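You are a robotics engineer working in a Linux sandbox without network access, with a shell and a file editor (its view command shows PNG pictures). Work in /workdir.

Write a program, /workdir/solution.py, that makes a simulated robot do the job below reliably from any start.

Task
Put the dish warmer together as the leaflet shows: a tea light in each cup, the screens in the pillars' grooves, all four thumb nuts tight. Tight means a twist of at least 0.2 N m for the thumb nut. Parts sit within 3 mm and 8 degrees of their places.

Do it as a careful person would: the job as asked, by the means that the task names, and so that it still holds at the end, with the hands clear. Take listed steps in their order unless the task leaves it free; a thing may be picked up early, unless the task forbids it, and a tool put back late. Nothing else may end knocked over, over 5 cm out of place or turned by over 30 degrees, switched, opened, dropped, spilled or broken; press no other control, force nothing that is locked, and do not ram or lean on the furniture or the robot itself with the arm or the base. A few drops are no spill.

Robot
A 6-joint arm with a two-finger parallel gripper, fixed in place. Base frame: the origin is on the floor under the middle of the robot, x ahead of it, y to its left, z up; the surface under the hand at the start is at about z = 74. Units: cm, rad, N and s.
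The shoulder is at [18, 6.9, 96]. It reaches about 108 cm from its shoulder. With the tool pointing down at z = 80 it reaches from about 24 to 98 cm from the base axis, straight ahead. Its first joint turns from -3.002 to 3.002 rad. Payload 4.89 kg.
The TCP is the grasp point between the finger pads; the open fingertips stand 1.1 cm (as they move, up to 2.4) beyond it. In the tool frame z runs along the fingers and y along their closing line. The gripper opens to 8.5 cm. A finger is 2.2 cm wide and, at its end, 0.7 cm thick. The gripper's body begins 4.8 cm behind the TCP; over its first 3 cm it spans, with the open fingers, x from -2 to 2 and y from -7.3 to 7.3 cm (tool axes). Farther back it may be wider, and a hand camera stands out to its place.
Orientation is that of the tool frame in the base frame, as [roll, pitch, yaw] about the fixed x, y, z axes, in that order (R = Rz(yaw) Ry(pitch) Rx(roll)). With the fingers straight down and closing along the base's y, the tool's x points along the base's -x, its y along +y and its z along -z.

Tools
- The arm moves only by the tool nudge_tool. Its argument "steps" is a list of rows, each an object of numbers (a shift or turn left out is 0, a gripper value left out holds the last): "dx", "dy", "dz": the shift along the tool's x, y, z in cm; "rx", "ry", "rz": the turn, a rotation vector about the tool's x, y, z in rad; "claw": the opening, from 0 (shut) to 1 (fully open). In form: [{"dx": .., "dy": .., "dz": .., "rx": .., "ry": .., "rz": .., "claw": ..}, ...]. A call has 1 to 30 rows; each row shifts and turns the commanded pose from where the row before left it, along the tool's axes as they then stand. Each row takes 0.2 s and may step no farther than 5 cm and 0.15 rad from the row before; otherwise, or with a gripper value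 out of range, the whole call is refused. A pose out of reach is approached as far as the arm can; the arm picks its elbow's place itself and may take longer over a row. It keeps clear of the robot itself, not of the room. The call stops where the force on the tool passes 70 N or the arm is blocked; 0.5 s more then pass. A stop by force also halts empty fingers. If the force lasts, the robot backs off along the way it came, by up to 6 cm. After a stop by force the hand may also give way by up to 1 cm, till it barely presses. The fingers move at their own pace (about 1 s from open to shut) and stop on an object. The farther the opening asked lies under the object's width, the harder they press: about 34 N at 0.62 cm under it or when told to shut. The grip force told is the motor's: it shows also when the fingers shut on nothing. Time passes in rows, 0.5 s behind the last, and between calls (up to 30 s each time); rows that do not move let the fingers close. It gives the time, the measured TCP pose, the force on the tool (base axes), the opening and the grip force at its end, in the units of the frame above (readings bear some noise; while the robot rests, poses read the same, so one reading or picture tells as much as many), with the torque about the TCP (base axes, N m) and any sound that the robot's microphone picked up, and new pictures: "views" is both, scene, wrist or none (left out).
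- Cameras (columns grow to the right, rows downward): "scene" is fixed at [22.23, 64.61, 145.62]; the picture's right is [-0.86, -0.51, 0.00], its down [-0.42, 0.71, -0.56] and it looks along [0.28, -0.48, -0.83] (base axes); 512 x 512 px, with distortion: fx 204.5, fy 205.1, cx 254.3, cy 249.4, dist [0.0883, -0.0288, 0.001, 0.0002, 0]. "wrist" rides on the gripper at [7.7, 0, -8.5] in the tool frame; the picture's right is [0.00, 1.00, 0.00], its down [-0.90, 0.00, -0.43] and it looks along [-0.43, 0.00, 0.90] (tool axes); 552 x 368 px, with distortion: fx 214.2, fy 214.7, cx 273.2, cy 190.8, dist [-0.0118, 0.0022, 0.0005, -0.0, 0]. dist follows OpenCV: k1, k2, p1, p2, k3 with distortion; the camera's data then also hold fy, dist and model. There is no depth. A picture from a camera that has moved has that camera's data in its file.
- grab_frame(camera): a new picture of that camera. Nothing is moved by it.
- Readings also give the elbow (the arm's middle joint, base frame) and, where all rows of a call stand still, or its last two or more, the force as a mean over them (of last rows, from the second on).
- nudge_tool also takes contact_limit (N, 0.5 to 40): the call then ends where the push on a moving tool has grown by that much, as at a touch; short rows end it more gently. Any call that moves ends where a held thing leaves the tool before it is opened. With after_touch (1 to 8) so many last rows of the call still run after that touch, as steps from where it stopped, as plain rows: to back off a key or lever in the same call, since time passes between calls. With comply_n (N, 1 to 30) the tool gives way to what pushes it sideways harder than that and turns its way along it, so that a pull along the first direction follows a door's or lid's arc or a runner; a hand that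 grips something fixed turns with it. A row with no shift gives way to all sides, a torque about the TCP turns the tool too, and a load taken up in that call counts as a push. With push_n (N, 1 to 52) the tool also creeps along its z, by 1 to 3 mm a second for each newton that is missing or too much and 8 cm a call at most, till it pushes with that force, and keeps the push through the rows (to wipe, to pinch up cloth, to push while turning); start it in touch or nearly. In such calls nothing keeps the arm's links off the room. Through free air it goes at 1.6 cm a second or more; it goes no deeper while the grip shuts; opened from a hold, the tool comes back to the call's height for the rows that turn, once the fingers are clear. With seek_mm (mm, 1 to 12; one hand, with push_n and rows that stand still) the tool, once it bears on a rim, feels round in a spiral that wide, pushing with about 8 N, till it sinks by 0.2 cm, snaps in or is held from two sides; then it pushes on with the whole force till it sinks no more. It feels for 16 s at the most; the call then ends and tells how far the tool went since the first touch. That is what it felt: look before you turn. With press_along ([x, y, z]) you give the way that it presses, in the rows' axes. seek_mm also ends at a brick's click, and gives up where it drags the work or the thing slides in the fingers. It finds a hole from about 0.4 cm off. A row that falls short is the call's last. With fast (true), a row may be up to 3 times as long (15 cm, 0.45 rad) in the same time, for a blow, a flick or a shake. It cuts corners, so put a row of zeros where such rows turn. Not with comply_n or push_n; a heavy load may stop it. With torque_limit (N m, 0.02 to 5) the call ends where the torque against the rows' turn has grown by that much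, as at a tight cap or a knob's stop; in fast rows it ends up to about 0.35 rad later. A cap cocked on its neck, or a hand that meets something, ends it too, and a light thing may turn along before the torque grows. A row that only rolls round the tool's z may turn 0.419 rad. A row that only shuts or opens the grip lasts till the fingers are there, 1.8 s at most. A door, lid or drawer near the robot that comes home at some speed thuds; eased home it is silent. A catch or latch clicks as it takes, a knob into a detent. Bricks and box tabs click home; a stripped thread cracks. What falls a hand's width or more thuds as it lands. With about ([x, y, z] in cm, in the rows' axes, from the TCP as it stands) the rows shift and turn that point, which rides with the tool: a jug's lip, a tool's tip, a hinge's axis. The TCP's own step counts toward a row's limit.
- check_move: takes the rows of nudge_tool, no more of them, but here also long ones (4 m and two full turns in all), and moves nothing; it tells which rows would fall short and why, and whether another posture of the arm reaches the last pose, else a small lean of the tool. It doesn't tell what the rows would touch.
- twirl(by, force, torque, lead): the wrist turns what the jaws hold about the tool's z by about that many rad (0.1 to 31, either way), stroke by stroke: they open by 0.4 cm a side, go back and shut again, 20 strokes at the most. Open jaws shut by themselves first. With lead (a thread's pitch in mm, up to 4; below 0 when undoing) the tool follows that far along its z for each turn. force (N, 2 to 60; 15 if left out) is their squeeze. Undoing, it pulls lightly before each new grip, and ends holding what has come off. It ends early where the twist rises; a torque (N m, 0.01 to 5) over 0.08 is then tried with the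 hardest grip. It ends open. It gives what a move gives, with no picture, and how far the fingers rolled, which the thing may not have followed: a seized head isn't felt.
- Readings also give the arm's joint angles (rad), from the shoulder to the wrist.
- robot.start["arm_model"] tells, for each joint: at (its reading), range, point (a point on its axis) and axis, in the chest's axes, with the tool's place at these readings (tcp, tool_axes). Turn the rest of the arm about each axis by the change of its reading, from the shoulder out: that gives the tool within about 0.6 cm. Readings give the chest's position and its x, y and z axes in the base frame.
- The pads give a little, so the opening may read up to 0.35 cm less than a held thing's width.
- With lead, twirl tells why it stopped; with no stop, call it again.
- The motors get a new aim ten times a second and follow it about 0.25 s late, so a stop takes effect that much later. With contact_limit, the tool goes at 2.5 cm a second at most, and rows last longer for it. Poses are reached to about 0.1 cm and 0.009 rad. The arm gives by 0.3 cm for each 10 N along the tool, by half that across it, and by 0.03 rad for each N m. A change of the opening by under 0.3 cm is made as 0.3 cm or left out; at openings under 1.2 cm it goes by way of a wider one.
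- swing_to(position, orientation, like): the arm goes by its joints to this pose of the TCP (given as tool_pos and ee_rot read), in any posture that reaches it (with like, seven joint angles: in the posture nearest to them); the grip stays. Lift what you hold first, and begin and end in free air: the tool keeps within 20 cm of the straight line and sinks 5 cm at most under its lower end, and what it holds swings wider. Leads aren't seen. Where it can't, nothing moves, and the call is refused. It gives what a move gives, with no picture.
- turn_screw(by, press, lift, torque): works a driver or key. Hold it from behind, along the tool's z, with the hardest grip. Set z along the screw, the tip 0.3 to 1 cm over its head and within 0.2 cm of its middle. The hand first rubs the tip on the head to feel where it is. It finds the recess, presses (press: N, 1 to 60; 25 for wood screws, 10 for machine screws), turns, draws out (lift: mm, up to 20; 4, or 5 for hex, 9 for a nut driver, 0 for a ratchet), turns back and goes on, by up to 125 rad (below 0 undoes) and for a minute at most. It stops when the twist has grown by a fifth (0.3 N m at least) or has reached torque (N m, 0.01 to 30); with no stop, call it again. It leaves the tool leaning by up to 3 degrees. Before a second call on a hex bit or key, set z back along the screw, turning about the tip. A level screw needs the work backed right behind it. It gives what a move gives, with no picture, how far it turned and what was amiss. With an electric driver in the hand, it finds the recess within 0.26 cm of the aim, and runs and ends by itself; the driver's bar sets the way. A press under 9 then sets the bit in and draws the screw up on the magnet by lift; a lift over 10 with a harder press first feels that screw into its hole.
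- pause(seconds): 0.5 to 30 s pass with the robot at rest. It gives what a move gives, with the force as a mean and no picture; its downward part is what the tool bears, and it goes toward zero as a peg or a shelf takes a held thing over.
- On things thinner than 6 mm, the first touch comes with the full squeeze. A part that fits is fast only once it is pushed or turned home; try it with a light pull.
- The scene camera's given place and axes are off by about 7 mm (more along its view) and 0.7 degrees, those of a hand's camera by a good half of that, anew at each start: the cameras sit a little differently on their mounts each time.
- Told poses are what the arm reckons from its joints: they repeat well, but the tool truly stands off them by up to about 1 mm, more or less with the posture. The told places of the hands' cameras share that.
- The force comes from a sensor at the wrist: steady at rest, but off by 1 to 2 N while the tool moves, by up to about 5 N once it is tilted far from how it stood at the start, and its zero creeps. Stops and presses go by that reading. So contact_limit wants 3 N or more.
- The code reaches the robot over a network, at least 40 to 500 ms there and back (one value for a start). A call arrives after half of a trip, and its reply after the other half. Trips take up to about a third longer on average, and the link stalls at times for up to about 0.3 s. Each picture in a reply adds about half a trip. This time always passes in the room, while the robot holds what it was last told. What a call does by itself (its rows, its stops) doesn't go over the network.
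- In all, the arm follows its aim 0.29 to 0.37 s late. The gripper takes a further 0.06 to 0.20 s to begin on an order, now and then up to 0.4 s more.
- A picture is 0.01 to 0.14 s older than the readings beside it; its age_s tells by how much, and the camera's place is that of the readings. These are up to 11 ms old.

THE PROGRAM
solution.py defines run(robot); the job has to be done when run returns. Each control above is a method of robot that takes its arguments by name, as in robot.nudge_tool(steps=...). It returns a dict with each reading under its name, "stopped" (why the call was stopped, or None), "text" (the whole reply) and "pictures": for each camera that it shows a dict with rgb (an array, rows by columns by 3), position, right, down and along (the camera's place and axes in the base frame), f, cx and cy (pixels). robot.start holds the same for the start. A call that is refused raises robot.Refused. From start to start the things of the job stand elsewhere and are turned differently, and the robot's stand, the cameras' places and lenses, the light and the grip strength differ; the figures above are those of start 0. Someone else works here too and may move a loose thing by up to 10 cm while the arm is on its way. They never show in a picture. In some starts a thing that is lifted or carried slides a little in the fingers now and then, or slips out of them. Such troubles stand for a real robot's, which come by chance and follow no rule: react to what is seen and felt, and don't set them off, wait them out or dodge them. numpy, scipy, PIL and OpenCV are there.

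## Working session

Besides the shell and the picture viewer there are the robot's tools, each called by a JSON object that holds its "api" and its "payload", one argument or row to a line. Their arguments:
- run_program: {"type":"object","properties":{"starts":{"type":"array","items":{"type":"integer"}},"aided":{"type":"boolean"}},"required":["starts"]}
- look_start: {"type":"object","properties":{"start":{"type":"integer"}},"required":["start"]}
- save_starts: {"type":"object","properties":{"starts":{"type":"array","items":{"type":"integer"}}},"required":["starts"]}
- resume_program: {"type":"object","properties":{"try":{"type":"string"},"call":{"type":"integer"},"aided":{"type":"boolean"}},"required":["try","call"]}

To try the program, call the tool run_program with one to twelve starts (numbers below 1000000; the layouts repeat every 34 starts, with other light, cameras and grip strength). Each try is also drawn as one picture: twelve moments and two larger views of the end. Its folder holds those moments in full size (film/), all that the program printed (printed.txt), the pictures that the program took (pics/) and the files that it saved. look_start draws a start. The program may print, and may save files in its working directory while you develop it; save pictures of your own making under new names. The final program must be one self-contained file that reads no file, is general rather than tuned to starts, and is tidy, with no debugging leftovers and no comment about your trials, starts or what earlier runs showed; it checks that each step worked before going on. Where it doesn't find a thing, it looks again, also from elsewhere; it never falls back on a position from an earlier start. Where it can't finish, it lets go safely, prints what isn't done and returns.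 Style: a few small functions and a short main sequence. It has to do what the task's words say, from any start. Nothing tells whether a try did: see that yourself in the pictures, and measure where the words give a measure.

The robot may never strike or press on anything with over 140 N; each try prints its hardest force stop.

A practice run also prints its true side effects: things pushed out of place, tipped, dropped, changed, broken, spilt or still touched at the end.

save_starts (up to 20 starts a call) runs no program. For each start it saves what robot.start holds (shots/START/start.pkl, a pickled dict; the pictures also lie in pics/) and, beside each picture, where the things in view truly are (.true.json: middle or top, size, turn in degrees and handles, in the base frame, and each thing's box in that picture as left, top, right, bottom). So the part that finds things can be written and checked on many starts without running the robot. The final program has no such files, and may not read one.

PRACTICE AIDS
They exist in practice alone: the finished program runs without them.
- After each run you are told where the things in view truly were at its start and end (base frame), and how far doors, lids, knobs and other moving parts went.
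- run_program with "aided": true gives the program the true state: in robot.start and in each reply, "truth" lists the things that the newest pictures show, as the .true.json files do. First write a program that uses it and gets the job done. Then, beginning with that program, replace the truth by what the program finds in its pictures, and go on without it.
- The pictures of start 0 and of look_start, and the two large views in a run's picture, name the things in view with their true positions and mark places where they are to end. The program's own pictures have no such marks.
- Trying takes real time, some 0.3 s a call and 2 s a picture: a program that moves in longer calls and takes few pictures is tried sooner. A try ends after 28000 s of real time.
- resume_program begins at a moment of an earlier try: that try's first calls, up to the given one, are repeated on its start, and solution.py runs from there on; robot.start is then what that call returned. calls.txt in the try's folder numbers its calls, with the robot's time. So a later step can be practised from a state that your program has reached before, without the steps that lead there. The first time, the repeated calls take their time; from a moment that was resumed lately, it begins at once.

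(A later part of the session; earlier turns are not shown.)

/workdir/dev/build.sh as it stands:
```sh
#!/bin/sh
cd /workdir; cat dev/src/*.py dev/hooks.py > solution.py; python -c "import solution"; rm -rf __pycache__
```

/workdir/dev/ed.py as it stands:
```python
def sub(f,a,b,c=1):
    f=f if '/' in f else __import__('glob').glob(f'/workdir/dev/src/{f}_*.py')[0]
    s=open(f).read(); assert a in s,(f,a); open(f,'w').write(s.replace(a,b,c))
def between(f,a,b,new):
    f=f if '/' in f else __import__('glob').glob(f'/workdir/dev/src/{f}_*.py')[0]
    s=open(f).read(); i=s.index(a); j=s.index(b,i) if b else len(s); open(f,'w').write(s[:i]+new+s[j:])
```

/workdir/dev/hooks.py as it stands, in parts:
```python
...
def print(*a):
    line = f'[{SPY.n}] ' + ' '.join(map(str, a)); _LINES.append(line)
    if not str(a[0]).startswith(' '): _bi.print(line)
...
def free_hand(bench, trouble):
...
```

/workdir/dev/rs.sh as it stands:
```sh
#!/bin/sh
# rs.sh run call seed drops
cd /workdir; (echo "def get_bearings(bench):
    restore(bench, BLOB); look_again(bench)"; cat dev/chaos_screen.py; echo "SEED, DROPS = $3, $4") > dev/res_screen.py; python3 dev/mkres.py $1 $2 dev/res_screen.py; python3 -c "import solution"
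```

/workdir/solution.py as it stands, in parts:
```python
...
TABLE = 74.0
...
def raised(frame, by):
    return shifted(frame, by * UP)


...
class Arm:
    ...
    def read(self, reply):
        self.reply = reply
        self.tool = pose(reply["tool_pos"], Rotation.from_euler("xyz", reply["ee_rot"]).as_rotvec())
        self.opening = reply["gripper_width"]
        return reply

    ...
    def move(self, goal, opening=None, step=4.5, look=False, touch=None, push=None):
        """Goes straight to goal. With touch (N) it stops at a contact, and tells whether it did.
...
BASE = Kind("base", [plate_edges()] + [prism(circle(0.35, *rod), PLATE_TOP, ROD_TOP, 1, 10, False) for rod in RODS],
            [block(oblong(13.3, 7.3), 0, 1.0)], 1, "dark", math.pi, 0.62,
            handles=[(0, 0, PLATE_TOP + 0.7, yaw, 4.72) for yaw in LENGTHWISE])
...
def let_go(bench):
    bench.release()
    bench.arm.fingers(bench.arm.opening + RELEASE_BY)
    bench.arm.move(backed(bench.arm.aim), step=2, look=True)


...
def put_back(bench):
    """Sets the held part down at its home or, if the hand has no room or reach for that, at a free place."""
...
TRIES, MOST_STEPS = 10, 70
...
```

```bash
cd /workdir; cat dev/src/h_job.py; cat dev/hooks.py
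```

```text
# ---------------------------------------------------------------- putting parts on the base

TRIES, MOST_STEPS = 10, 70


def fit_base(bench, views, span=1.2, turns=(0, -0.04, 0.04)):
    """Finds the base's exact place, and with it that of the parts on it."""
    base, before = bench.base, bench.base.pose
    others = bench.others(base)
    if support(base, views[0], others)[0] < 0.5:
        sweep(base, views[0], level_shifts(base, views[0], span), turns, others)
    fit(base, views, base.pose, (0.15, 0.15, 0, 0, 0, 0.01), others)
    if max(support(base, view, others)[0] for view in views) < 0.5:
        base.pose = before
        raise Trouble("the base is not where it was seen")


def bring(bench, seat, entry):
    """Carries the held part over its seat, and measures both from there."""
    def hover():
        return raised(bench.base.pose @ seat @ inverse(bench.grip), entry + 2.5)
    bench.arm.move(raised(bench.arm.aim, 3), step=1.5)
    height = CARRY_HEIGHT + 4 + hover()[2, 3] - lowest(hover(), bench.boxes(8))
    views = []
    for tool in (*over(bench, bench.base.middle, yaw_and_lean(hover())[0], height), hover()):
        views.insert(0, bench.travel(tool))
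        if bench.held.kind is not SCREEN:
            check_held(bench, views[0])
        fit_base(bench, views)
    bench.arm.dial(hover(), 0.003 if bench.held.kind.large else 0.01)
    return bench.base.pose @ seat


def height_over(bench, goal):
    return (bench.arm.tool @ bench.grip)[2, 3] - goal[2, 3]


def lower(bench, goal, height, touch=None):
    """Shifts the held part to so far over goal, without turning it."""
    arm = bench.arm
    place = goal[:3, 3] + height * UP - (arm.tool @ bench.grip)[:3, 3] + arm.tool[:3, 3]
    return arm.move(shifted(arm.aim, place - arm.aim[:3, 3]), step=1 if touch else 2, touch=touch)


def nearby(goal, steps):
    """Poses round goal, the nearest first, so many steps off in its x, y and yaw."""
    grid = np.unique(np.array(list(itertools.product(range(-2, 3), repeat=3))) * np.sign(steps), axis=0)
    return [goal @ upright(x, y, 0, yaw) for x, y, yaw in np.array(sorted(grid, key=np.linalg.norm)[:33]) * steps]


def aim_at(bench, place, height):
    if bench.held.kind.large:
        bench.arm.dial(raised(place @ inverse(bench.grip), height), 0.003)
    lower(bench, place, height)


def feel_in(bench, goal, entry, depth, enough=0.27):
    """Tries the part at goal and round it until it sinks by depth, or at least enough, past the height entry."""
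    for place in nearby(goal, (0.12, 0.12, 0.007 * bench.held.kind.large)):
        aim_at(bench, place, entry + 0.5)
        if not lower(bench, place, entry - depth, touch=4) or height_over(bench, goal) < entry - enough:
            return place
        lower(bench, place, entry + 0.5)
    raise Trouble(f"the {bench.held.kind.name} does not go into its place")


def sinks_home(bench, place):
    for force in (5, 8, 12, 12, 12):
        lower(bench, place, -0.5, touch=force)
        if height_over(bench, place) < 0.35:
            return True
    return False


def press_home(bench, place):
    if not sinks_home(bench, place):
        raise Trouble(f"the {bench.held.kind.name} sticks {height_over(bench, place):.1f} cm over its seat")


def put_cup(bench, seat):
    press_home(bench, feel_in(bench, bring(bench, seat, RING_HEIGHT), RING_HEIGHT, 0.6))


def put_tea(bench, seat):
    rim_height = 1.5 - CUP_FLOOR
    feel_in(bench, bring(bench, seat, rim_height), rim_height, 0.6)


def put_on_rods(bench, seat):
    entry = ROD_TOP - seat[2, 3]
    press_home(bench, feel_in(bench, bring(bench, seat, entry), entry, 0.8))


def put_pillar(bench, seat):
    """Slides the pillar down its rod; one that is on its rod already is only turned."""
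    goal = bench.base.pose @ seat
    if apart(bench.held.pose, goal) < 0.8:
        bench.arm.dial(shifted(goal, (bench.held.pose - goal)[:3, 3]) @ inverse(bench.grip), 0.01)
    else:
        put_on_rods(bench, seat)


def level_screen(bench, goal):
    """Presses the held screen on the plate between cups and pillars, which sets it level in the fingers."""
    beside = shifted(goal, 1.75 * goal[:3, 1] * np.sign(goal[:3, 1] @ (bench.base.middle - goal[:3, 3])))
    lower(bench, beside, PILLAR_HEIGHT + 2)
    if not lower(bench, beside, -2.2, touch=9) or height_over(bench, goal) > 1.5:
        raise Trouble("the screen does not meet the plate")
    now = bench.arm.tool @ bench.grip
    bench.grip = inverse(bench.arm.tool) @ upright(*now[:2, 3], goal[2, 3], yaw_of(now))
    bench.arm.move(raised(bench.arm.aim, PILLAR_HEIGHT + 0.8), step=2, look=True)
    check_screen(bench, bench.view())


def put_screen(bench, seat):
    """One end alone on a pillar only tilts the screen in the fingers, with a slight push and a twist."""
    goal = bring(bench, seat, PILLAR_HEIGHT)
    level_screen(bench, goal)
    for place in nearby(goal, (0.12, 0.08, 0.006))[:11]:
        aim_at(bench, place, PILLAR_HEIGHT + 0.6)
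        idle = bench.arm.load
        blocked = lower(bench, place, PILLAR_HEIGHT - 0.7, touch=4)
        push, twist = np.split(bench.arm.load - idle, 2)
        if not blocked and push[2] + 10 * abs(twist @ goal[:3, 1]) < 2.7 and sinks_home(bench, place):
            return
        lower(bench, place, 2 * PILLAR_HEIGHT + 1.3 - height_over(bench, goal))
        level_screen(bench, goal)
    raise Trouble("the screen does not go into its grooves")


def put_nut(bench, seat):
    """Screws the nut down; one that is on its rod already is only gripped anew, over the rod's middle.
    Fingers that slip on it before the first twist is reached try a lesser one."""
    entry = ROD_TOP - seat[2, 3]
    if apart(bench.held.pose, bench.base.pose @ seat) < 0.8:
        bench.arm.fingers(bench.arm.opening + RELEASE_BY)
        bench.arm.move(shifted(bench.arm.aim, (bench.base.pose @ seat - bench.arm.tool)[:3, 3] * (1, 1, 0)))
    else:
        goal = feel_in(bench, bring(bench, seat, entry), entry, 0.8, 0.37)
        if height_over(bench, goal) < 0.5:
            raise Trouble("the thumb nut does not meet the thread")
    bench.release()
    for torque in [0.3] * 6 + [0.24] * 4:
        why = bench.arm.read(bench.robot.twirl(by=20, lead=THREAD_PITCH, torque=torque))["stopped"]
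        bench.arm.lose_aim()
        if why and "torque asked" in why:
            return
        if why and "nothing" in why:
            break
    raise Trouble("the thumb nut does not screw down tight")


def side_views(bench, thing):
    """Clear poses over the thing, turned well away from the hand's present one."""
    yaw = yaw_and_lean(bench.arm.tool)[0]
    height = max(thing.floor + 9.8, TABLE + CARRY_HEIGHT + 3) + 6 * thing.kind.large
    tools = [hand_pose((*thing.middle[:2], height) + 2 * heading(yaw + turn), yaw + turn) for turn in (1.3, -1.3, 2.2, -2.2)]
    tools = [tool for tool in tools if clearance(tool, hand_boxes(FULL_OPENING), bench.cloud()) > 1.5]
    return sorted(tools, key=lambda tool: math.dist(carry(tool, (7.7, 0, 0)), bench.base.middle) + abs(posture(tool)[1]))


def sits_right(bench, thing, seat, views):
    """Measures where on the base the part is, and tells whether that is its seat."""
    fit_base(bench, views)
    thing.pose, others = bench.base.pose @ seat, bench.others(thing)
    if thing.kind is SCREEN:
        doubt = (0, 0.1, 0, 0, 0, 0.01)
    else:
        doubt = (0.2, 0.2, 0.2, 0.04, 0.04, 0.1 * (thing.kind.period > 0))
        sweep(thing, views[-1], level_shifts(thing, views[-1], 0.4), (0,), others)
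    fit(thing, views, thing.pose, doubt, others)
    off = inverse(bench.base.pose @ seat) @ thing.pose
    return (max(support(thing, view, others)[0] for view in views) > 0.45
            and np.linalg.norm(off[:2, 3]) < 0.3 and abs(off[2, 3]) < 0.3 and np.linalg.norm(turn_of(off)) < 0.09)


def check_seat(bench, thing, seat):
    """Looks at a part from two sides. If it is in its seat, notes it as a rider of the base and tells so."""
    thing.pose, first = bench.base.pose @ seat, bench.view()
    bench.things = bench.others(thing) + [thing]
    for tool in side_views(bench, thing) + [bench.arm.aim]:
        if sits_right(bench, thing, seat, [first, bench.travel(tool, FULL_OPENING)]):
            found, play = inverse(bench.base.pose) @ thing.pose, 0.06 if thing.kind is PILLAR else 0.2
            thing.seat = upright(*np.clip(found[:2, 3], seat[:2, 3] - play, seat[:2, 3] + play), seat[2, 3], yaw_of(found))
            thing.pose = bench.base.pose @ thing.seat
            bench.base.riders.append(thing)
            return True
    bench.forget(thing)
    return False


def search_plate(bench, kind, seat):
    """Looks for a missing small part on the base, on the plate and at its seat's height, and takes it off."""
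    for turn, floor in itertools.product((0, 1.5), {PLATE_TOP, seat[2, 3]}):
        for tool in over(bench, bench.base.middle, azimuth(bench.base.middle) + turn, 24):
            spots = spots_on_base(bench, bench.travel(tool, FULL_OPENING), kind, raised(bench.base.pose, floor)[:3, 3], 14)
            for thing in filter(None, (look_down_on(bench, spot) for spot in itertools.islice(spots, 2))):
                return lift_off(bench, thing)


def fell_into_seat(bench, kind, seat):
    """Looks for a missing part on the base, and tells whether it is in place. A nut on its rod, or
    a large part that sits amiss, is noted as loose; other parts are taken off."""
    thing = Thing(kind, raised(bench.base.pose @ seat, 0.4 * (kind is NUT)))
    views = (bench.travel(tool, FULL_OPENING) for tool in side_views(bench, thing)[:2])
    shows = any(coloured(thing, view, bench.things) > 0.4 for view in views)
    if shows and kind is not NUT and check_seat(bench, Thing(kind, thing.pose), seat):
        return True
    if kind is SCREEN:
        search_screens(bench)
    elif shows and kind in (NUT, GRATE):
        bench.things.append(thing)
    elif shows:
        lift_off(bench, look_down_on(bench, thing) or thing)
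    elif kind is not GRATE:
        search_plate(bench, kind, seat)
    return False


def pick_out(bench, kind):
    """The loose parts of this kind, those on the base and the near ones first; looks for one if none is known."""
    if not bench.loose(kind) and not any(bench.loose(kind) for _ in survey(bench)):
        bench.mirages = []
        raise Trouble(f"no {kind.name} was found")
    return sorted(bench.loose(kind), key=lambda thing: (bench.base.gap(thing.middle) > 0, not thing.fallen, math.dist(thing.middle, SHOULDER)))


def take_one(bench, kind, goals):
    """Takes a part of this kind, if need be after setting it right or nearer. Returns the goal that the grip suits."""
    for _ in range(10):
        things = pick_out(bench, kind)
        for thing in things[:1 if bench.base.gap(things[0].middle) == 0 else None]:
            if thing not in bench.things:
                continue
            if kind is SCREEN and thing.fallen:
                goal = take_fallen(bench, thing, goals)
            else:
                goal = take(bench, thing, goals, kind.pinches, SCREEN_LEANS if kind is SCREEN else (0,))
            if goal is not None:
                return goal
        thing = pick_out(bench, kind)[0]
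        if kind is GRATE:
            drag(bench, thing, 27, 10, lambda place: math.dist(place[:2, 3], SHOULDER[:2]) < 87)
        elif kind is not SCREEN:
            fetch(bench, thing)
        elif thing.fallen:
            shove(bench, thing)
        elif (goal := take(bench, thing, goals, kind.handles, SCREEN_LEANS)) is not None:
            return goal
    raise Trouble(f"the {kind.name} cannot be gripped")


def pillars_straight(bench):
    """Notes each pillar as loose that has been turned on its rod, and tells whether none has."""
    seated = bench.seated(PILLAR)
    for pillar in seated:
        play = 0.35 if any(screen.gap(pillar.middle) < 2 for screen in bench.seated(SCREEN)) else math.pi
        for tool in over(bench, pillar.middle, azimuth(pillar.middle), 16):
            view, before = bench.travel(tool, FULL_OPENING), pillar.pose
            score = settle(pillar, view, 0.5, np.arange(-play, play, 0.07), bench.others(pillar))[0]
            if score > 0.6 and abs(wrap(yaw_of(pillar.pose) - yaw_of(bench.base.pose) - math.pi * (pillar.seat[0, 3] > 0))) > 0.1:
                bench.base.riders.remove(pillar)
                pillar.seat = None
            else:
                pillar.pose = before
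    return bench.seated(PILLAR) == seated


def install(bench, kind, seat, put):
    if bench.missing(kind) and fell_into_seat(bench, kind, seat):
        return
    if kind is GRATE and not bench.troubles and not pillars_straight(bench):
        return
    seats = [seat @ pose(turn=turn * UP) for turn in np.arange(0, 6.2, kind.period or math.pi / 12)]
    goal, thing = take_one(bench, kind, [bench.base.pose @ seat for seat in seats]), bench.held
    seat = min(seats, key=lambda seat: np.linalg.norm(turn_of(bench.base.pose @ seat @ inverse(goal))))
    put(bench, seat)
    let_go(bench)
    if not check_seat(bench, thing, seat):
        raise Trouble(f"the {kind.name} does not show in its place")


def farthest_rod(base_pose):
    return max(math.dist(carry(base_pose, (*rod, 0))[:2], SHOULDER[:2]) for rod in RODS)


def draw_base_in(bench):
    """Draws the base nearer by its middle cup, so that the hand can stand upright over every rod."""
    drag(bench, bench.base, 7, 22, lambda place: farthest_rod(place) < 88.7)
    fit_base(bench, [bench.view()])


def seats(bench):
    """Every part's seat on the base and the way to put it there, in the order of the leaflet."""
    for x in RINGS:
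        yield CUP, upright(x, 0, PLATE_TOP), put_cup
    for cup in bench.seated(CUP):
        yield TEA, upright(*cup.seat[:2, 3], PLATE_TOP + CUP_FLOOR), put_tea
    for x, y in RODS:
        yield PILLAR, upright(x, y, PLATE_TOP, math.pi * (x > 0)), put_pillar
    for side in sorted((1, -1), key=lambda side: side * bench.base.pose[:3, 1] @ (SHOULDER - bench.base.middle)):
        one, other = (carry(p.seat, (1.3, 0, 0)) for p in bench.seated(PILLAR) if p.seat[1, 3] * side > 0)
        yield SCREEN, upright(*(one + other) / 2, math.atan((one - other)[1] / (one - other)[0])), put_screen
    yield GRATE, upright(0, 0, PLATE_TOP + PILLAR_HEIGHT), put_on_rods
    for x, y in RODS:
        yield NUT, upright(x, y, PLATE_TOP + PILLAR_HEIGHT + RAIL), put_nut


def next_step(bench):
    if not bench.calibrated:
        return get_bearings,
    for kind, seat, put in seats(bench):
        if all(apart(thing.seat, seat) > 1 for thing in bench.seated(kind)):
            if kind is PILLAR and farthest_rod(bench.base.pose) > 89.3 and not bench.seated(PILLAR):
                return draw_base_in,
            return install, kind, seat, put


def free_hand(bench, trouble):
    thing = bench.held
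    if thing and "left the tool" in str(trouble):
        if thing.kind is not BASE:
            bench.forget(thing)
        bench.release()
        bench.robot.pause(seconds=3)
    if bench.held and thing.kind is not BASE:
        put_back(bench)
    else:
        let_go(bench)


def look_again(bench):
    """Looks from high above at where the hand is, and at the base."""
    look_below(bench)
    if bench.calibrated:
        search_screens(bench)
        for tool in over(bench, bench.base.middle, azimuth(bench.base.middle), 27):
            fit_base(bench, [bench.travel(tool, FULL_OPENING)], 11, np.arange(-0.6, 0.6, 0.04))
        if len(bench.seated(SCREEN)) < SCREEN.count:
            pillars_straight(bench)


def recover(bench, trouble):
    """Frees the hand and looks round, as often as that takes or is allowed."""
    while bench.troubles < TRIES + 2:
        print(f"Trouble: {trouble}.")
        bench.troubles += 1
        try:
            free_hand(bench, trouble)
            return look_again(bench)
        except (Trouble, bench.robot.Refused) as error:
            trouble = error


def run(robot):
    bench = Bench(robot)
    for _ in range(MOST_STEPS):
        step = next_step(bench)
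        if step is None or bench.troubles >= TRIES:
            break
        try:
            step[0](bench, *step[1:])
            bench.troubles = 0
        except (Trouble, robot.Refused) as trouble:
            recover(bench, trouble)
    seated = [thing.kind for thing in bench.things if thing.seat is not None]
    left = [f"{kind.count - seated.count(kind)} x {kind.name}" for kind in KINDS[1:] if seated.count(kind) < kind.count]
    print("Not in place: " + ", ".join(left) if left else "The dish warmer is put together.")


# ================================================================ development only
import pickle as _pk, time as _time, builtins as _bi, traceback as _tb
class Spy:
    def __init__(s, robot):
        s._r = robot; s.start = robot.start; s.Refused = robot.Refused; s.last = robot.start; s.n = 0; s.log = []; s.bench = None; s.truth = []
        s._keep(robot.start, 'start', {})
    def _keep(s, o, name, kw):
        if 'tool_pos' in o: s.last = o
        if o.get('truth'): s.truth = o['truth']
        e = {k: v for k, v in o.items() if k not in ('pictures', 'arm_model')}; e.update(n=s.n, call=name, kw=kw)
        e['stack'] = [f.name for f in _tb.extract_stack()[:-2] if f.name in globals() and f.name not in ('run', '_run')]
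        if o.get('pictures') and 'wrist' in o['pictures']:
            e['pic'] = {k: v for k, v in o['pictures']['wrist'].items() if k != 'rgb'}
            e['state'] = {k: s.last[k] for k in ('tool_pos', 'ee_rot', 'gripper_width', 'clock')}
            e['png'] = cv2.imencode('.png', o['pictures']['wrist']['rgb'])[1]
            if s.bench: e['world'] = world(s.bench)
        s.log.append(e)
    def __getattr__(s, name):
        f = getattr(s._r, name)
        def call(**kw):
            if s.n > 900: raise SystemError('call cap')
            o = f(**kw); s.n += 1; s._keep(o, name, kw); return o
        return call
def world(b):
    return dict(things=[(t.kind.name, t.pose.copy(), t.seat, t.held) for t in b.things], mount=b.mount, grip=b.grip, homes=[t.home for t in b.things], strayed=[k.name for k in b.strayed])
SPY = None
_LINES = []
def print(*a):
    line = f'[{SPY.n}] ' + ' '.join(map(str, a)); _LINES.append(line)
    if not str(a[0]).startswith(' '): _bi.print(line)
_init = Bench.__init__
def _spy_init(self, robot):
    _init(self, robot); SPY.bench = self
Bench.__init__ = _spy_init
_lower = lower
def lower(bench, goal, height, touch=None):
    r = _lower(bench, goal, height, touch)
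    if touch: print('    lower', bench.held.kind.name, round(height, 2), '->', round(height_over(bench, goal), 2), r, bench.arm.reply['contact_force'], bench.arm.reply['ft_torque'])
    return r
_check_held = check_held
def check_held(bench, view):
    g = bench.grip.copy()
    try: _check_held(bench, view)
    finally: print('    held', (bench.grip[:3, 3] - g[:3, 3]).round(2), turn_of(bench.grip @ inverse(g)).round(3), np.round(support(bench.held, view), 2), 'at', bench.grip[:3, 3].round(2))
_check_screen = check_screen
def check_screen(bench, view):
    g = bench.grip.copy()
    try: _check_screen(bench, view)
    finally: print('    screen', (bench.grip[:3, 3] - g[:3, 3]).round(2), turn_of(bench.grip @ inverse(g)).round(3), np.round(support(bench.held, view), 2), 'at', bench.grip[:3, 3].round(2))
_fetch = fetch
def fetch(bench, thing):
    print('fetch', thing.kind.name, thing.middle.round(1), 'up', thing.pose[2, :3].round(1)); _fetch(bench, thing)
_lift_off = lift_off
def lift_off(bench, thing):
    print('lift_off', thing.kind.name, thing.middle.round(1), 'up', thing.pose[2, :3].round(1)); _lift_off(bench, thing)
_fit_base = fit_base
def fit_base(bench, views, *a):
    g = bench.base.pose.copy()
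    try: _fit_base(bench, views, *a)
    finally: d = inverse(g) @ bench.base.pose; print('    base', d[:2, 3].round(2), round(yaw_of(d), 4), np.round(support(bench.base, views[0], bench.others(bench.base)), 2))
_sits = sits_right
def sits_right(bench, thing, seat, views):
    r = _sits(bench, thing, seat, views); off = inverse(bench.base.pose @ seat) @ thing.pose
    print('  seat', thing.kind.name, r, off[:3, 3].round(2), turn_of(off).round(3), round(max(support(thing, v, bench.others(thing))[0] for v in views), 2))
    return r
_free_hand = free_hand
def free_hand(bench, trouble):
    thing = bench.held; at = bench.arm.tool[:3, 3].copy(); st = SPY.log[-1]['stack']
    try: _free_hand(bench, trouble)
    finally:
        if 'left the tool' in str(trouble) and thing:
            SPY.grab_frame(camera='scene')
            nm = {'cup': 'candle cup', 'pillar': 'grooved pillar', 'screen': 'wind screen', 'grate': 'top grate', 'base': 'warmer base'}.get(thing.kind.name, thing.kind.name)
            T = sorted([t for t in SPY.truth if t['name'] == nm], key=lambda t: math.dist(t['centre'][:2], at[:2]))[:2]
            'test' in str(trouble) or print('DROP', nm, st[-1], 'tool', at.round(1), 'from', thing.home[:2, 3].round(1), 'on base', carry(inverse(bench.base.pose), at).round(1), [(t['centre'], t['tilt']) for t in T[:1]])
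def restore(bench, blob):
    import zlib, base64
    w = _pk.loads(zlib.decompress(base64.b64decode(blob))); names = {k.name: k for k in (*KINDS, RACK, LEAFLET)}
    bench.mount, bench.grip, bench.calibrated = w['mount'], w['grip'], True
    bench.seen, bench.bare, bench.white = (w[k].astype(np.float32) / 4 for k in ('seen', 'bare', 'white'))
    for n, p, seat, held in w['things']:
        t = Thing(names[n], p); t.seat, t.held = seat, held; bench.things.append(t)
        if held: bench.held = t; t.pose = bench.arm.tool @ bench.grip
    for t, p in zip(bench.things, w.get('homes', [])): t.home = p
    bench.strayed = {names[n] for n in w.get('strayed', [])}
    bench.base.riders = [t for t in bench.things if t.seat is not None]
_run = run
def run(robot):
    global SPY
    SPY = Spy(robot); t = _time.process_time()
    try:
        _run(SPY)
    except SystemError: _bi.print('CALL CAP')
    finally:
        b = SPY.bench
        _pk.dump(SPY.log, open('log.pkl', 'wb')); _pk.dump(dict(world(b), seen=b.seen, bare=b.bare, white=b.white), open('state.pkl', 'wb'))
        _bi.print('cpu', round(_time.process_time() - t), 'seated', len(b.base.riders) if b.of(BASE) else 0); open('lines.txt', 'w').write('\n'.join(_LINES) + '\n')
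```

```bash
cd /workdir; cp -r dev/src dev/src_042; cat > /tmp/e9.py <<'EOF'
import sys; sys.path.insert(0,'dev')
from ed import *
sub('h', '''    if bench.held and thing.kind is not BASE:
        put_back(bench)
    else:
        let_go(bench)
''', '''    if bench.held and thing.kind is not BASE:
        if bench.troubles <= TRIES:
            return put_back(bench)
        bench.arm.move(raised(bench.arm.aim, TABLE - thing.floor - 1), step=1, touch=4)
    let_go(bench)
''')
sub('h', '''        except (Trouble, bench.robot.Refused) as error:
''', '''        except Exception as error:
''')
sub('h', '''        except (Trouble, robot.Refused) as trouble:
''', '''        except Exception as trouble:
''')
s=open('dev/hooks.py').read()
s=s.replace("raise SystemError('call cap')","raise KeyboardInterrupt('call cap')").replace("except SystemError:","except KeyboardInterrupt:")
s=s.replace("def free_hand(bench, trouble):\n","def free_hand(bench, trouble):\n    if not isinstance(trouble, Trouble): _bi.print('BUG', ''.join(_tb.format_exception(trouble))[-900:])\n")
open('dev/hooks.py','w').write(s)
EOF
python /tmp/e9.py; grep -n "SystemError" dev/*.py; cat dev/chaos_screen.py; cat dev/mkres.py; sh dev/rs.sh 033_start6 281 1 0; tail -5 solution.py | cut -c1-200
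```

```text
# ---- development only: screens are dropped on purpose
SEED, DROPS, STOP = 0, 2, True
_rng = None; _dropped = {}
def truth(tag):
    if SPY.truth:
        SPY.grab_frame(camera='scene')
        print(tag, [(carry(inverse(SPY.bench.base.pose), t['centre']).round(1).tolist(), t['tilt'], round(math.degrees(wrap(math.radians(t['yaw']) - yaw_of(SPY.bench.base.pose), math.pi)))) for t in SPY.truth if t['name'] == 'wind screen'])
_bring = bring
def bring(bench, seat, entry):
    global _rng
    if _rng is None: _rng = np.random.default_rng(int(abs(bench.base.middle[0]) * 100) + SEED)
    key = len(bench.base.riders); arm = bench.arm; rng = _rng
    if bench.held.kind is SCREEN and _dropped.get(key, 0) < DROPS:
        _dropped[key] = _dropped.get(key, 0) + 1
        arm.move(raised(arm.aim, 3), step=1.5)
        if _dropped[key] > 1: truth('GOT')
        u = rng.random()
        if u < 0.25: arm.move(shifted(arm.aim, (*rng.uniform(-0.5, 0.5, 2), 0)))
        elif u < 0.55: arm.move(raised(arm.aim, rng.uniform(2, 9)))
        else:
            arm.move(raised(arm.aim, max(0, TABLE + 11 - lowest(arm.aim, bench.boxes(1)))))
            way = straight_way(arm.aim, raised(bench.base.pose @ seat @ inverse(bench.grip), 14), 1)
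            arm.move(way[int(rng.uniform(0, 1) * len(way))])
        print('drop from', carry(inverse(bench.base.pose), arm.aim[:3, 3]).round(1))
        arm.fingers(1.0); SPY.pause(seconds=1.5); truth('fell')
        raise Trouble('the held thing left the tool (test)')
    return _bring(bench, seat, entry)
_ff = find_fallen
def find_fallen(bench, *a):
    s = _ff(bench, *a); print('measured', s and (carry(inverse(bench.base.pose), s.middle).round(2), s.up.round(2))); return s
_lo = prop_up
def prop_up(*a): r = _lo(*a); truth(f"propped {r}"); return r
_sh = shove
def shove(*a): print("shove"); _sh(*a); truth("shoved")
_sc = scoop
def scoop(*a): print('scoop'); _sc(*a)
_ns = next_step
def next_step(bench):
    return None if STOP and bench.calibrated and len(bench.seated(SCREEN)) == 2 else _ns(bench)
# mkres.py run call [extra.py]: solution.py that goes on from the world as believed at the first picture after that call
import sys,pickle,glob,zlib,base64,numpy as np,os
d=sorted(glob.glob(f'/workdir/runs/{sys.argv[1]}*'))[0]; n=int(sys.argv[2])
L=pickle.load(open(d+'/log.pkl','rb')); S=pickle.load(open(d+'/state.pkl','rb'))
w=dict(next((e['world'] for e in L if e['n']>n and 'world' in e),S))
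prev=[e['world'] for e in L if e['n']<=n and 'world' in e][-1]
if any(t[3] for t in prev['things']) and not any(t[3] for t in w['things']): w=dict(prev)
for k in ('seen','bare','white'): w[k]=np.minimum(S[k]*4,255).astype(np.uint8)
blob=base64.b64encode(zlib.compress(pickle.dumps(w))).decode()
os.system('/workdir/dev/build.sh')
extra=open(sys.argv[3]).read() if len(sys.argv)>3 else '''
def get_bearings(bench):
    restore(bench, BLOB)
'''
open('/workdir/solution.py','a').write(f'\nBLOB = {blob!r}\n'+extra)
def scoop(*a): print('scoop'); _sc(*a)
_ns = next_step
def next_step(bench):
    return None if STOP and bench.calibrated and len(bench.seated(SCREEN)) == 2 else _ns(bench)
SEED, DROPS = 1, 0
```

```bash
cd /workdir; ls runs | grep 033
```

```text
033_start1
033_start3
033_start4
033_start6
033_start7
```

{"api": "resume_program", "payload": {
  "try": "033_start6",
  "call": 281,
  "aided": true
}}

```text
start 6: the program ran to its end; ended at 802 s after 47 calls; force stops 0; side effects: none; picture: runs/042_start6/film.png
truly, at the start (base frame, cm): warmer base middle [70.6, -30.3, 78.5], turned -134.0 degrees; candle cup middle [60.2, -19.4, 74.7], turned -129.0 degrees; tea light middle [88.3, -30.9, 74.9], turned -30.0 degrees; candle cup middle [48.1, -51.4, 74.7], turned -146.0 degrees; tea light middle [31.3, -35.7, 74.9], turned 65.0 degrees; candle cup middle [44.2, -39.4, 74.7], turned -47.0 degrees; tea light middle [56.7, -46.6, 74.9], turned -173.0 degrees; grooved pillar middle [62.2, -57.2, 77.1], turned 94.0 degrees; grooved pillar middle [75.0, -46.3, 77.1], turned 105.0 degrees; grooved pillar middle [53.8, -22.9, 77.1], turned 76.0 degrees; grooved pillar middle [39.8, -52.8, 77.1], turned -126.0 degrees; wind screen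 middle [90.5, -14.1, 76.9], turned -45.0 degrees; wind screen middle [87.0, -17.6, 76.9], turned -45.0 degrees; top grate middle [107.7, -6.7, 75.1], turned 43.0 degrees; thumb nut middle [68.3, -14.5, 74.7], turned -32.0 degrees; thumb nut middle [57.7, -70.5, 74.7], turned -38.0 degrees
truly, at the end (base frame, cm): warmer base middle [70.6, -30.3, 78.5], turned -134.0 degrees; candle cup middle [70.6, -30.3, 75.9], turned -113.0 degrees; tea light middle [75.5, -25.4, 76.6], turned 61.0 degrees; candle cup middle [75.3, -25.4, 75.9], turned -56.0 degrees; tea light middle [65.9, -35.2, 76.6], turned 4.0 degrees; candle cup middle [65.8, -35.2, 75.9], turned -166.0 degrees; tea light middle [70.6, -30.4, 76.6], turned -128.0 degrees; grooved pillar middle [58.9, -34.5, 78.3], turned 45.0 degrees; grooved pillar middle [66.8, -42.2, 78.3], turned 47.0 degrees; grooved pillar middle [74.3, -18.5, 78.3], turned -135.0 degrees; grooved pillar middle [82.2, -26.1, 78.3], turned -134.0 degrees; wind screen middle [66.6, -26.5, 77.5], turned 46.0 degrees; wind screen middle [74.6, -34.1, 77.5], turned 46.0 degrees; top grate middle [107.7, -6.7, 75.1], turned 43.0 degrees; thumb nut middle [68.3, -14.5, 74.7], turned -32.0 degrees; thumb nut middle [57.7, -70.5, 74.7], turned -38.0 degrees
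[4] measured (array([23.31, -3.  ,  2.07]), array([-0.01,  1.  ,  0.05]))
[12] measured (array([23.38, -2.98,  2.09]), array([0.01, 1.  , 0.05]))
[23] propped True [([-0.0, 2.8, 2.9], 48, 0), ([0.0, -5.5, 3.5], 0, 0)]
[27] measured (array([0.09, 2.82, 2.94]), array([-0.01,  0.69,  0.72]))
[27] scoop
[47] Not in place: 1 x grate, 4 x thumb nut
cpu 38 seated 12
```

```bash
cd /workdir; sh dev/rs.sh 033_start4 251 1 0
```

```text
(no output)
```

{"api": "resume_program", "payload": {
  "try": "033_start4",
  "call": 251,
  "aided": true
}}

```text
start 4: the program ran to its end; ended at 1882 s after 530 calls; force stops 0; side effects: none; picture: runs/043_start4/film.png
truly, at the start (base frame, cm): warmer base middle [78.9, -34.9, 78.5], turned 48.0 degrees; candle cup middle [67.1, -53.3, 74.7], turned 18.0 degrees; tea light middle [85.7, -47.7, 74.9], turned -139.0 degrees; candle cup middle [47.2, -29.0, 74.7], turned -20.0 degrees; tea light middle [57.1, -67.0, 74.9], turned -157.0 degrees; candle cup middle [72.3, -65.4, 74.7], turned -77.0 degrees; tea light middle [55.2, -49.3, 74.9], turned -120.0 degrees; grooved pillar middle [53.9, -39.9, 77.1], turned -170.0 degrees; grooved pillar middle [63.1, -23.6, 77.1], turned -146.0 degrees; grooved pillar middle [61.3, -58.9, 77.1], turned -125.0 degrees; grooved pillar middle [50.9, -53.1, 77.1], turned 9.0 degrees; wind screen middle [94.0, -17.7, 76.9], turned -45.0 degrees; wind screen middle [90.5, -21.2, 76.9], turned -45.0 degrees; top grate middle [111.6, -6.3, 75.1], turned -160.0 degrees; thumb nut middle [61.1, -30.2, 74.7], turned -149.0 degrees; thumb nut middle [52.7, -63.2, 74.7], turned -155.0 degrees
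truly, at the end (base frame, cm): warmer base middle [78.2, -34.5, 78.5], turned 49.0 degrees; candle cup middle [78.2, -34.5, 75.9], turned 109.0 degrees; tea light middle [82.7, -29.6, 76.6], turned 6.0 degrees; candle cup middle [73.7, -39.6, 75.9], turned -107.0 degrees; tea light middle [78.2, -34.5, 76.6], turned -108.0 degrees; candle cup middle [82.7, -29.5, 75.9], turned 4.0 degrees; tea light middle [73.8, -39.7, 76.6], turned -158.0 degrees; grooved pillar middle [89.8, -29.8, 78.3], turned -128.0 degrees; grooved pillar middle [81.5, -22.5, 78.3], turned -131.0 degrees; grooved pillar middle [75.0, -46.4, 78.3], turned 46.0 degrees; grooved pillar middle [66.7, -39.2, 78.3], turned 47.0 degrees; wind screen middle [82.4, -38.2, 77.5], turned 48.0 degrees; wind screen middle [74.1, -30.8, 77.5], turned -132.0 degrees; top grate middle [111.6, -6.3, 75.1], turned -160.0 degrees; thumb nut middle [61.1, -30.2, 74.7], turned -149.0 degrees; thumb nut middle [51.0, -35.4, 74.7], turned -123.0 degrees
[4] measured (array([13.03,  0.87,  3.4 ]), array([0.05, 0.96, 0.29]))
[20] measured (array([12.82,  0.58,  2.66]), array([-0.03,  0.78,  0.62]))
[21] propped False [([23.4, -0.8, 2.9], 8, 86), ([12.7, 0.6, 2.6], 124, -31)]
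[21] shove
[26] shoved [([23.3, -0.8, 2.9], 4, 86), ([13.1, 0.3, 2.2], 112, -36)]
[29] measured (array([6.95, 4.85, 2.31]), array([-0.  ,  0.88,  0.47]))
[34] Trouble: the fingers shut to 0.0 cm on the screen.
[40] measured (array([13.19,  0.35,  2.3 ]), array([-0.01,  0.89,  0.46]))
[56] measured (array([13.12,  0.06,  2.59]), array([-0.05,  0.78,  0.62]))
[57] propped False [([23.3, -0.8, 2.9], 4, 86), ([13.1, 0.0, 2.6], 123, -34)]
[57] shove
[62] shoved [([23.2, -0.9, 2.9], 2, 86), ([13.2, 0.2, 2.3], 111, -38)]
[65] measured None
[124] measured None
[127] measured (array([13.28,  0.18,  2.43]), array([0.02, 0.9 , 0.43]))
[130] measured None
[155] Trouble: no screen was found.
[161] measured None
[164] measured (array([13.29,  0.16,  2.45]), array([0.02, 0.9 , 0.43]))
[180] measured (array([13.64,  0.08,  2.53]), array([-0.06,  0.79,  0.61]))
[181] propped False [([-0.0, -5.6, 3.5], 0, -1), ([13.6, 0.1, 2.5], 124, -31)]
[181] shove
[186] shoved [([-0.0, -5.6, 3.5], 0, -1), ([14.3, -0.2, 2.4], 99, -34)]
[189] measured None
[214] Trouble: no screen was found.
[220] measured (array([14.25, -0.2 ,  2.41]), array([-0.03,  1.  ,  0.08]))
[236] measured (array([14.24, -0.33,  2.55]), array([-0.06,  0.79,  0.61]))
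[237] propped False [([0.0, -5.6, 3.5], 0, -1), ([14.2, -0.3, 2.5], 123, -31)]
[237] shove
[242] shoved [([0.0, -5.6, 3.5], 0, -1), ([14.3, -0.2, 2.6], 91, -34)]
[245] measured (array([14.3 , -0.27,  2.52]), array([-0.04,  1.  ,  0.01]))
[256] propped True [([0.0, -5.6, 3.5], 0, -1), ([0.0, 2.9, 2.8], 130, 1)]
[260] measured (array([0.07, 2.96, 2.79]), array([-0.01,  0.72,  0.69]))
[260] scoop
[372] Trouble: the screen does not go into its grooves.
[486] Trouble: the screen does not go into its grooves.
[530] Not in place: 1 x grate, 4 x thumb nut
cpu 278 seated 12
```

```bash
cd /workdir; sed -n '/\[260\] scoop/,$p' runs/043_start4/lines.txt | cut -c1-150 | head -150
```

```text
[260] scoop
[265]     screen [ 0.19  0.08 -0.  ] [-0. -0. -0.] [0.56 0.44] at [-0.11  0.09  5.68]
[268]     base [ 0.07 -0.  ] -0.0014 [0.69 0.74]
[269]     base [-0.05 -0.01] 0.0 [0.56 0.57]
[272]     lower screen -2.2 -> -0.02 True [1.0, -0.4, 0.4] [0.0, 0.17, 0.03]
[273]     screen [ 0.03 -0.02  0.  ] [-0.     0.    -0.005] [0.68 0.44] at [-0.08  0.08  5.66]
[278]     lower screen 5.5 -> 5.95 True [0.2, 0.5, -1.3] [-0.05, 0.04, -0.02]
[281]     lower screen -2.2 -> -0.02 True [0.5, 0.0, 0.0] [-0.08, 0.17, 0.0]
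[282]     screen [-0.03 -0.   -0.  ] [ 0.     0.    -0.001] [0.72 0.45] at [-0.11  0.08  5.64]
[285]     lower screen 5.5 -> 5.98 True [0.6, 0.0, -1.4] [-0.02, 0.11, 0.02]
[288]     lower screen -2.2 -> -0.03 True [0.4, 0.2, -0.2] [0.08, -0.04, 0.01]
[289]     screen [-0.03 -0.02 -0.  ] [0.    0.    0.002] [0.67 0.48] at [-0.14  0.06  5.61]
[296]     lower screen 5.5 -> 6.05 True [0.3, -0.1, -1.0] [0.02, 0.06, 0.01]
[299]     lower screen -2.2 -> -0.05 True [0.9, -0.2, -0.4] [0.04, 0.06, 0.03]
[300]     screen [-0.01  0.04 -0.  ] [-0.     0.    -0.001] [0.62 0.44] at [-0.15  0.11  5.56]
[315]     lower screen 5.5 -> 5.74 True [0.3, 0.3, -0.1] [0.05, -0.02, 0.04]
[318]     lower screen -2.2 -> -0.04 True [0.6, -0.1, -0.4] [0.07, 0.03, 0.0]
[319]     screen [-0.03 -0.02 -0.  ] [-0.    -0.    -0.001] [0.62 0.45] at [-0.17  0.09  5.52]
[324]     lower screen 5.5 -> 6.16 True [0.5, -0.4, -1.6] [0.03, 0.09, 0.03]
[327]     lower screen -2.2 -> -0.0 True [0.1, 0.0, -0.2] [0.02, -0.05, 0.01]
[328]     screen [-0.01  0.05 -0.  ] [ 0. -0.  0.] [0.64 0.46] at [-0.18  0.14  5.52]
[333]     lower screen 5.5 -> 6.09 True [0.3, -0.1, -1.8] [0.01, 0.06, 0.0]
[336]     lower screen -2.2 -> -0.06 True [0.4, -0.4, -0.4] [0.07, 0.03, 0.02]
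[337]     screen [-0.05 -0.02 -0.  ] [ 0.    -0.    -0.002] [0.79 0.44] at [-0.23  0.12  5.45]
[340]     lower screen 5.5 -> 6.01 True [0.2, -0.1, -1.1] [0.0, 0.04, 0.01]
[343]     lower screen -2.2 -> -0.04 True [0.4, 0.0, 0.3] [-0.02, 0.06, 0.03]
[344]     screen [-0.01  0.01 -0.  ] [ 0. -0.  0.] [0.72 0.45] at [-0.24  0.13  5.41]
[347]     lower screen 5.5 -> 6.05 True [0.6, 0.3, -1.6] [-0.01, 0.1, -0.01]
[350]     lower screen -2.2 -> -0.02 True [0.1, -0.3, 0.0] [0.06, -0.02, 0.01]
[351]     screen [-0.05  0.01 -0.  ] [-0.    -0.    -0.001] [0.69 0.45] at [-0.29  0.13  5.39]
[354]     lower screen 5.5 -> 6.21 True [0.2, -0.2, -0.4] [-0.01, 0.03, 0.04]
[357]     lower screen -2.2 -> -0.02 True [0.4, -0.5, 0.1] [0.03, 0.04, 0.02]
[358]     screen [ 0.01 -0.03  0.  ] [ 0.    -0.     0.003] [0.81 0.48] at [-0.28  0.1   5.37]
[361]     lower screen 5.5 -> 6.18 True [0.4, 0.0, -0.1] [-0.01, 0.05, 0.02]
[364]     lower screen -2.2 -> -0.01 True [0.6, -0.5, -0.6] [0.03, 0.07, 0.03]
[365]     screen [ 0.01 -0.02  0.  ] [ 0.     0.    -0.001] [0.89 0.51] at [-0.27  0.08  5.36]
[368]     lower screen 5.5 -> 6.16 True [0.4, -0.3, -0.5] [0.04, 0.06, 0.02]
[371]     lower screen -2.2 -> -0.03 True [-0.1, -0.1, -0.7] [0.0, 0.01, 0.02]
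[372]     screen [0.01 0.03 0.  ] [-0.  0.  0.] [0.81 0.44] at [-0.26  0.11  5.33]
[372] Trouble: the screen does not go into its grooves.
[380]     base [ 0.   -0.03] -0.0012 [0.68 1.  ]
[389]     screen [-0.03  0.    0.  ] [-0.     0.     0.002] [0.84 0.42] at [-2.03  0.    5.57]
[392]     base [0.04 0.04] 0.0021 [0.7  0.73]
[393]     base [-0.02 -0.  ] -0.0 [0.61 0.54]
[398]     lower screen -2.2 -> 0.0 True [-0.3, -0.2, 0.0] [0.0, -0.03, 0.03]
[399]     screen [0.05 0.05 0.  ] [ 0.    -0.    -0.002] [0.63 0.4 ] at [-1.98  0.05  5.57]
[406]     lower screen 5.5 -> 5.59 False [-0.4, -1.0, 2.2] [0.31, -0.13, 0.04]
[409]     lower screen -2.2 -> -0.06 True [0.5, -0.5, -0.2] [0.12, 0.02, 0.01]
[410]     screen [-0.07  0.03 -0.  ] [-0.    -0.    -0.001] [0.62 0.37] at [-2.05  0.08  5.51]
[413]     lower screen 5.5 -> 5.94 True [0.3, -0.1, -1.0] [0.01, 0.06, 0.0]
[416]     lower screen -2.2 -> -0.05 True [0.2, -0.6, 0.0] [0.15, 0.01, 0.03]
[417]     screen [0.01 0.   0.  ] [ 0.     0.    -0.002] [0.58 0.37] at [-2.04  0.08  5.47]
[420]     lower screen 5.5 -> 5.63 False [-0.3, -1.1, 1.9] [0.2, -0.15, 0.05]
[423]     lower screen -2.2 -> -0.05 True [-0.2, 0.2, 0.3] [0.06, -0.06, 0.01]
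[424]     screen [0.01 0.02 0.  ] [-0.    -0.    -0.001] [0.58 0.37] at [-2.03  0.1   5.41]
[427]     lower screen 5.5 -> 5.6 False [-0.2, -1.0, 1.4] [0.26, -0.12, 0.03]
[430]     lower screen -2.2 -> -0.04 True [0.2, -0.6, 0.1] [0.09, -0.03, 0.01]
[431]     screen [-0.03 -0.03 -0.  ] [-0.     0.    -0.001] [0.69 0.43] at [-2.06  0.07  5.37]
[434]     lower screen 5.5 -> 5.94 True [-0.1, -0.3, -1.3] [0.04, 0.03, 0.0]
[437]     lower screen -2.2 -> -0.04 True [0.1, -0.6, -0.2] [0.06, 0.04, 0.03]
[438]     screen [-0.01  0.   -0.  ] [ 0.     0.    -0.001] [0.62 0.43] at [-2.07  0.07  5.33]
[441]     lower screen 5.5 -> 5.59 False [-0.3, -0.4, 1.9] [0.23, -0.18, 0.04]
[444]     lower screen -2.2 -> -0.07 True [0.1, -0.7, 0.1] [0.12, 0.03, -0.01]
[445]     screen [-0.01  0.   -0.  ] [-0.    -0.     0.001] [0.65 0.41] at [-2.07  0.08  5.26]
[450]     lower screen 5.5 -> 5.67 False [-1.1, -1.1, 1.9] [0.27, -0.19, 0.02]
[453]     lower screen -2.2 -> -0.04 True [-0.6, -0.5, -0.4] [0.1, -0.08, 0.05]
[454]     screen [-0.03  0.01 -0.  ] [ 0.    -0.    -0.001] [0.72 0.41] at [-2.1   0.09  5.22]
[457]     lower screen 5.5 -> 5.66 False [0.5, -0.8, 1.7] [0.26, -0.18, 0.0]
[460]     lower screen -2.2 -> -0.05 True [-0.3, -0.2, -0.1] [0.05, -0.04, 0.02]
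[461]     screen [-0.03  0.03 -0.  ] [-0.     0.    -0.002] [0.72 0.37] at [-2.13  0.12  5.17]
[464]     lower screen 5.5 -> 6.02 True [-0.1, -0.2, -1.6] [0.02, -0.01, 0.03]
[467]     lower screen -2.2 -> -0.03 True [-0.2, -0.5, -0.1] [-0.07, 0.09, 0.03]
[468]     screen [-0.03 -0.03 -0.  ] [-0. -0. -0.] [0.77 0.4 ] at [-2.16  0.09  5.14]
[473]     lower screen 5.5 -> 5.76 True [-0.2, 0.4, -1.1] [-0.05, 0.01, 0.01]
[476]     lower screen -2.2 -> -0.05 True [-0.5, -0.4, 0.1] [0.08, -0.07, 0.02]
[477]     screen [-0.01  0.02 -0.  ] [-0.    -0.    -0.001] [0.59 0.38] at [-2.17  0.11  5.09]
[482]     lower screen 5.5 -> 5.97 True [0.0, 0.0, -1.3] [-0.01, 0.02, 0.02]
[485]     lower screen -2.2 -> -0.03 True [0.4, 0.0, -0.1] [-0.12, 0.1, 0.06]
[486]     screen [-0.01 -0.02 -0.  ] [-0.    -0.     0.001] [0.77 0.4 ] at [-2.17  0.09  5.06]
[486] Trouble: the screen does not go into its grooves.
[494]     base [-0.05 -0.04] -0.0004 [0.68 1.  ]
[506]     base [-0.01  0.04] 0.0003 [0.61 0.46]
[506]   seat pillar True [-0.27 -0.    0.03] [-0.     0.042  0.006] 0.58
[511]     screen [-0.03 -0.01  0.  ] [-0.    -0.     0.004] [0.85 0.39] at [-2.03 -0.01  5.59]
[514]     base [ 0.03 -0.01] -0.0009 [0.73 0.72]
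[515]     base [-0.02 -0.  ] 0.0003 [0.63 0.53]
[518]     lower screen -2.2 -> -0.0 True [0.0, -0.2, 0.0] [0.03, -0.01, 0.02]
[519]     screen [0.11 0.04 0.  ] [-0.     0.    -0.004] [0.66 0.39] at [-1.92  0.04  5.59]
[526]     lower screen 5.5 -> 5.49 False [0.4, 0.5, -0.8] [-0.05, 0.08, 0.04]
[527]     lower screen -0.5 -> 0.0 True [0.3, -0.2, 0.3] [0.05, 0.02, 0.04]
[530]     base [0.03 0.  ] 0.0 [0.62 0.62]
[530]   seat screen True [-0.    0.02  0.  ] [ 0.     0.    -0.003] 0.89
[530] Not in place: 1 x grate, 4 x thumb nut
```

```bash
cd /workdir; sh dev/build.sh
```

```text
(no output)
```

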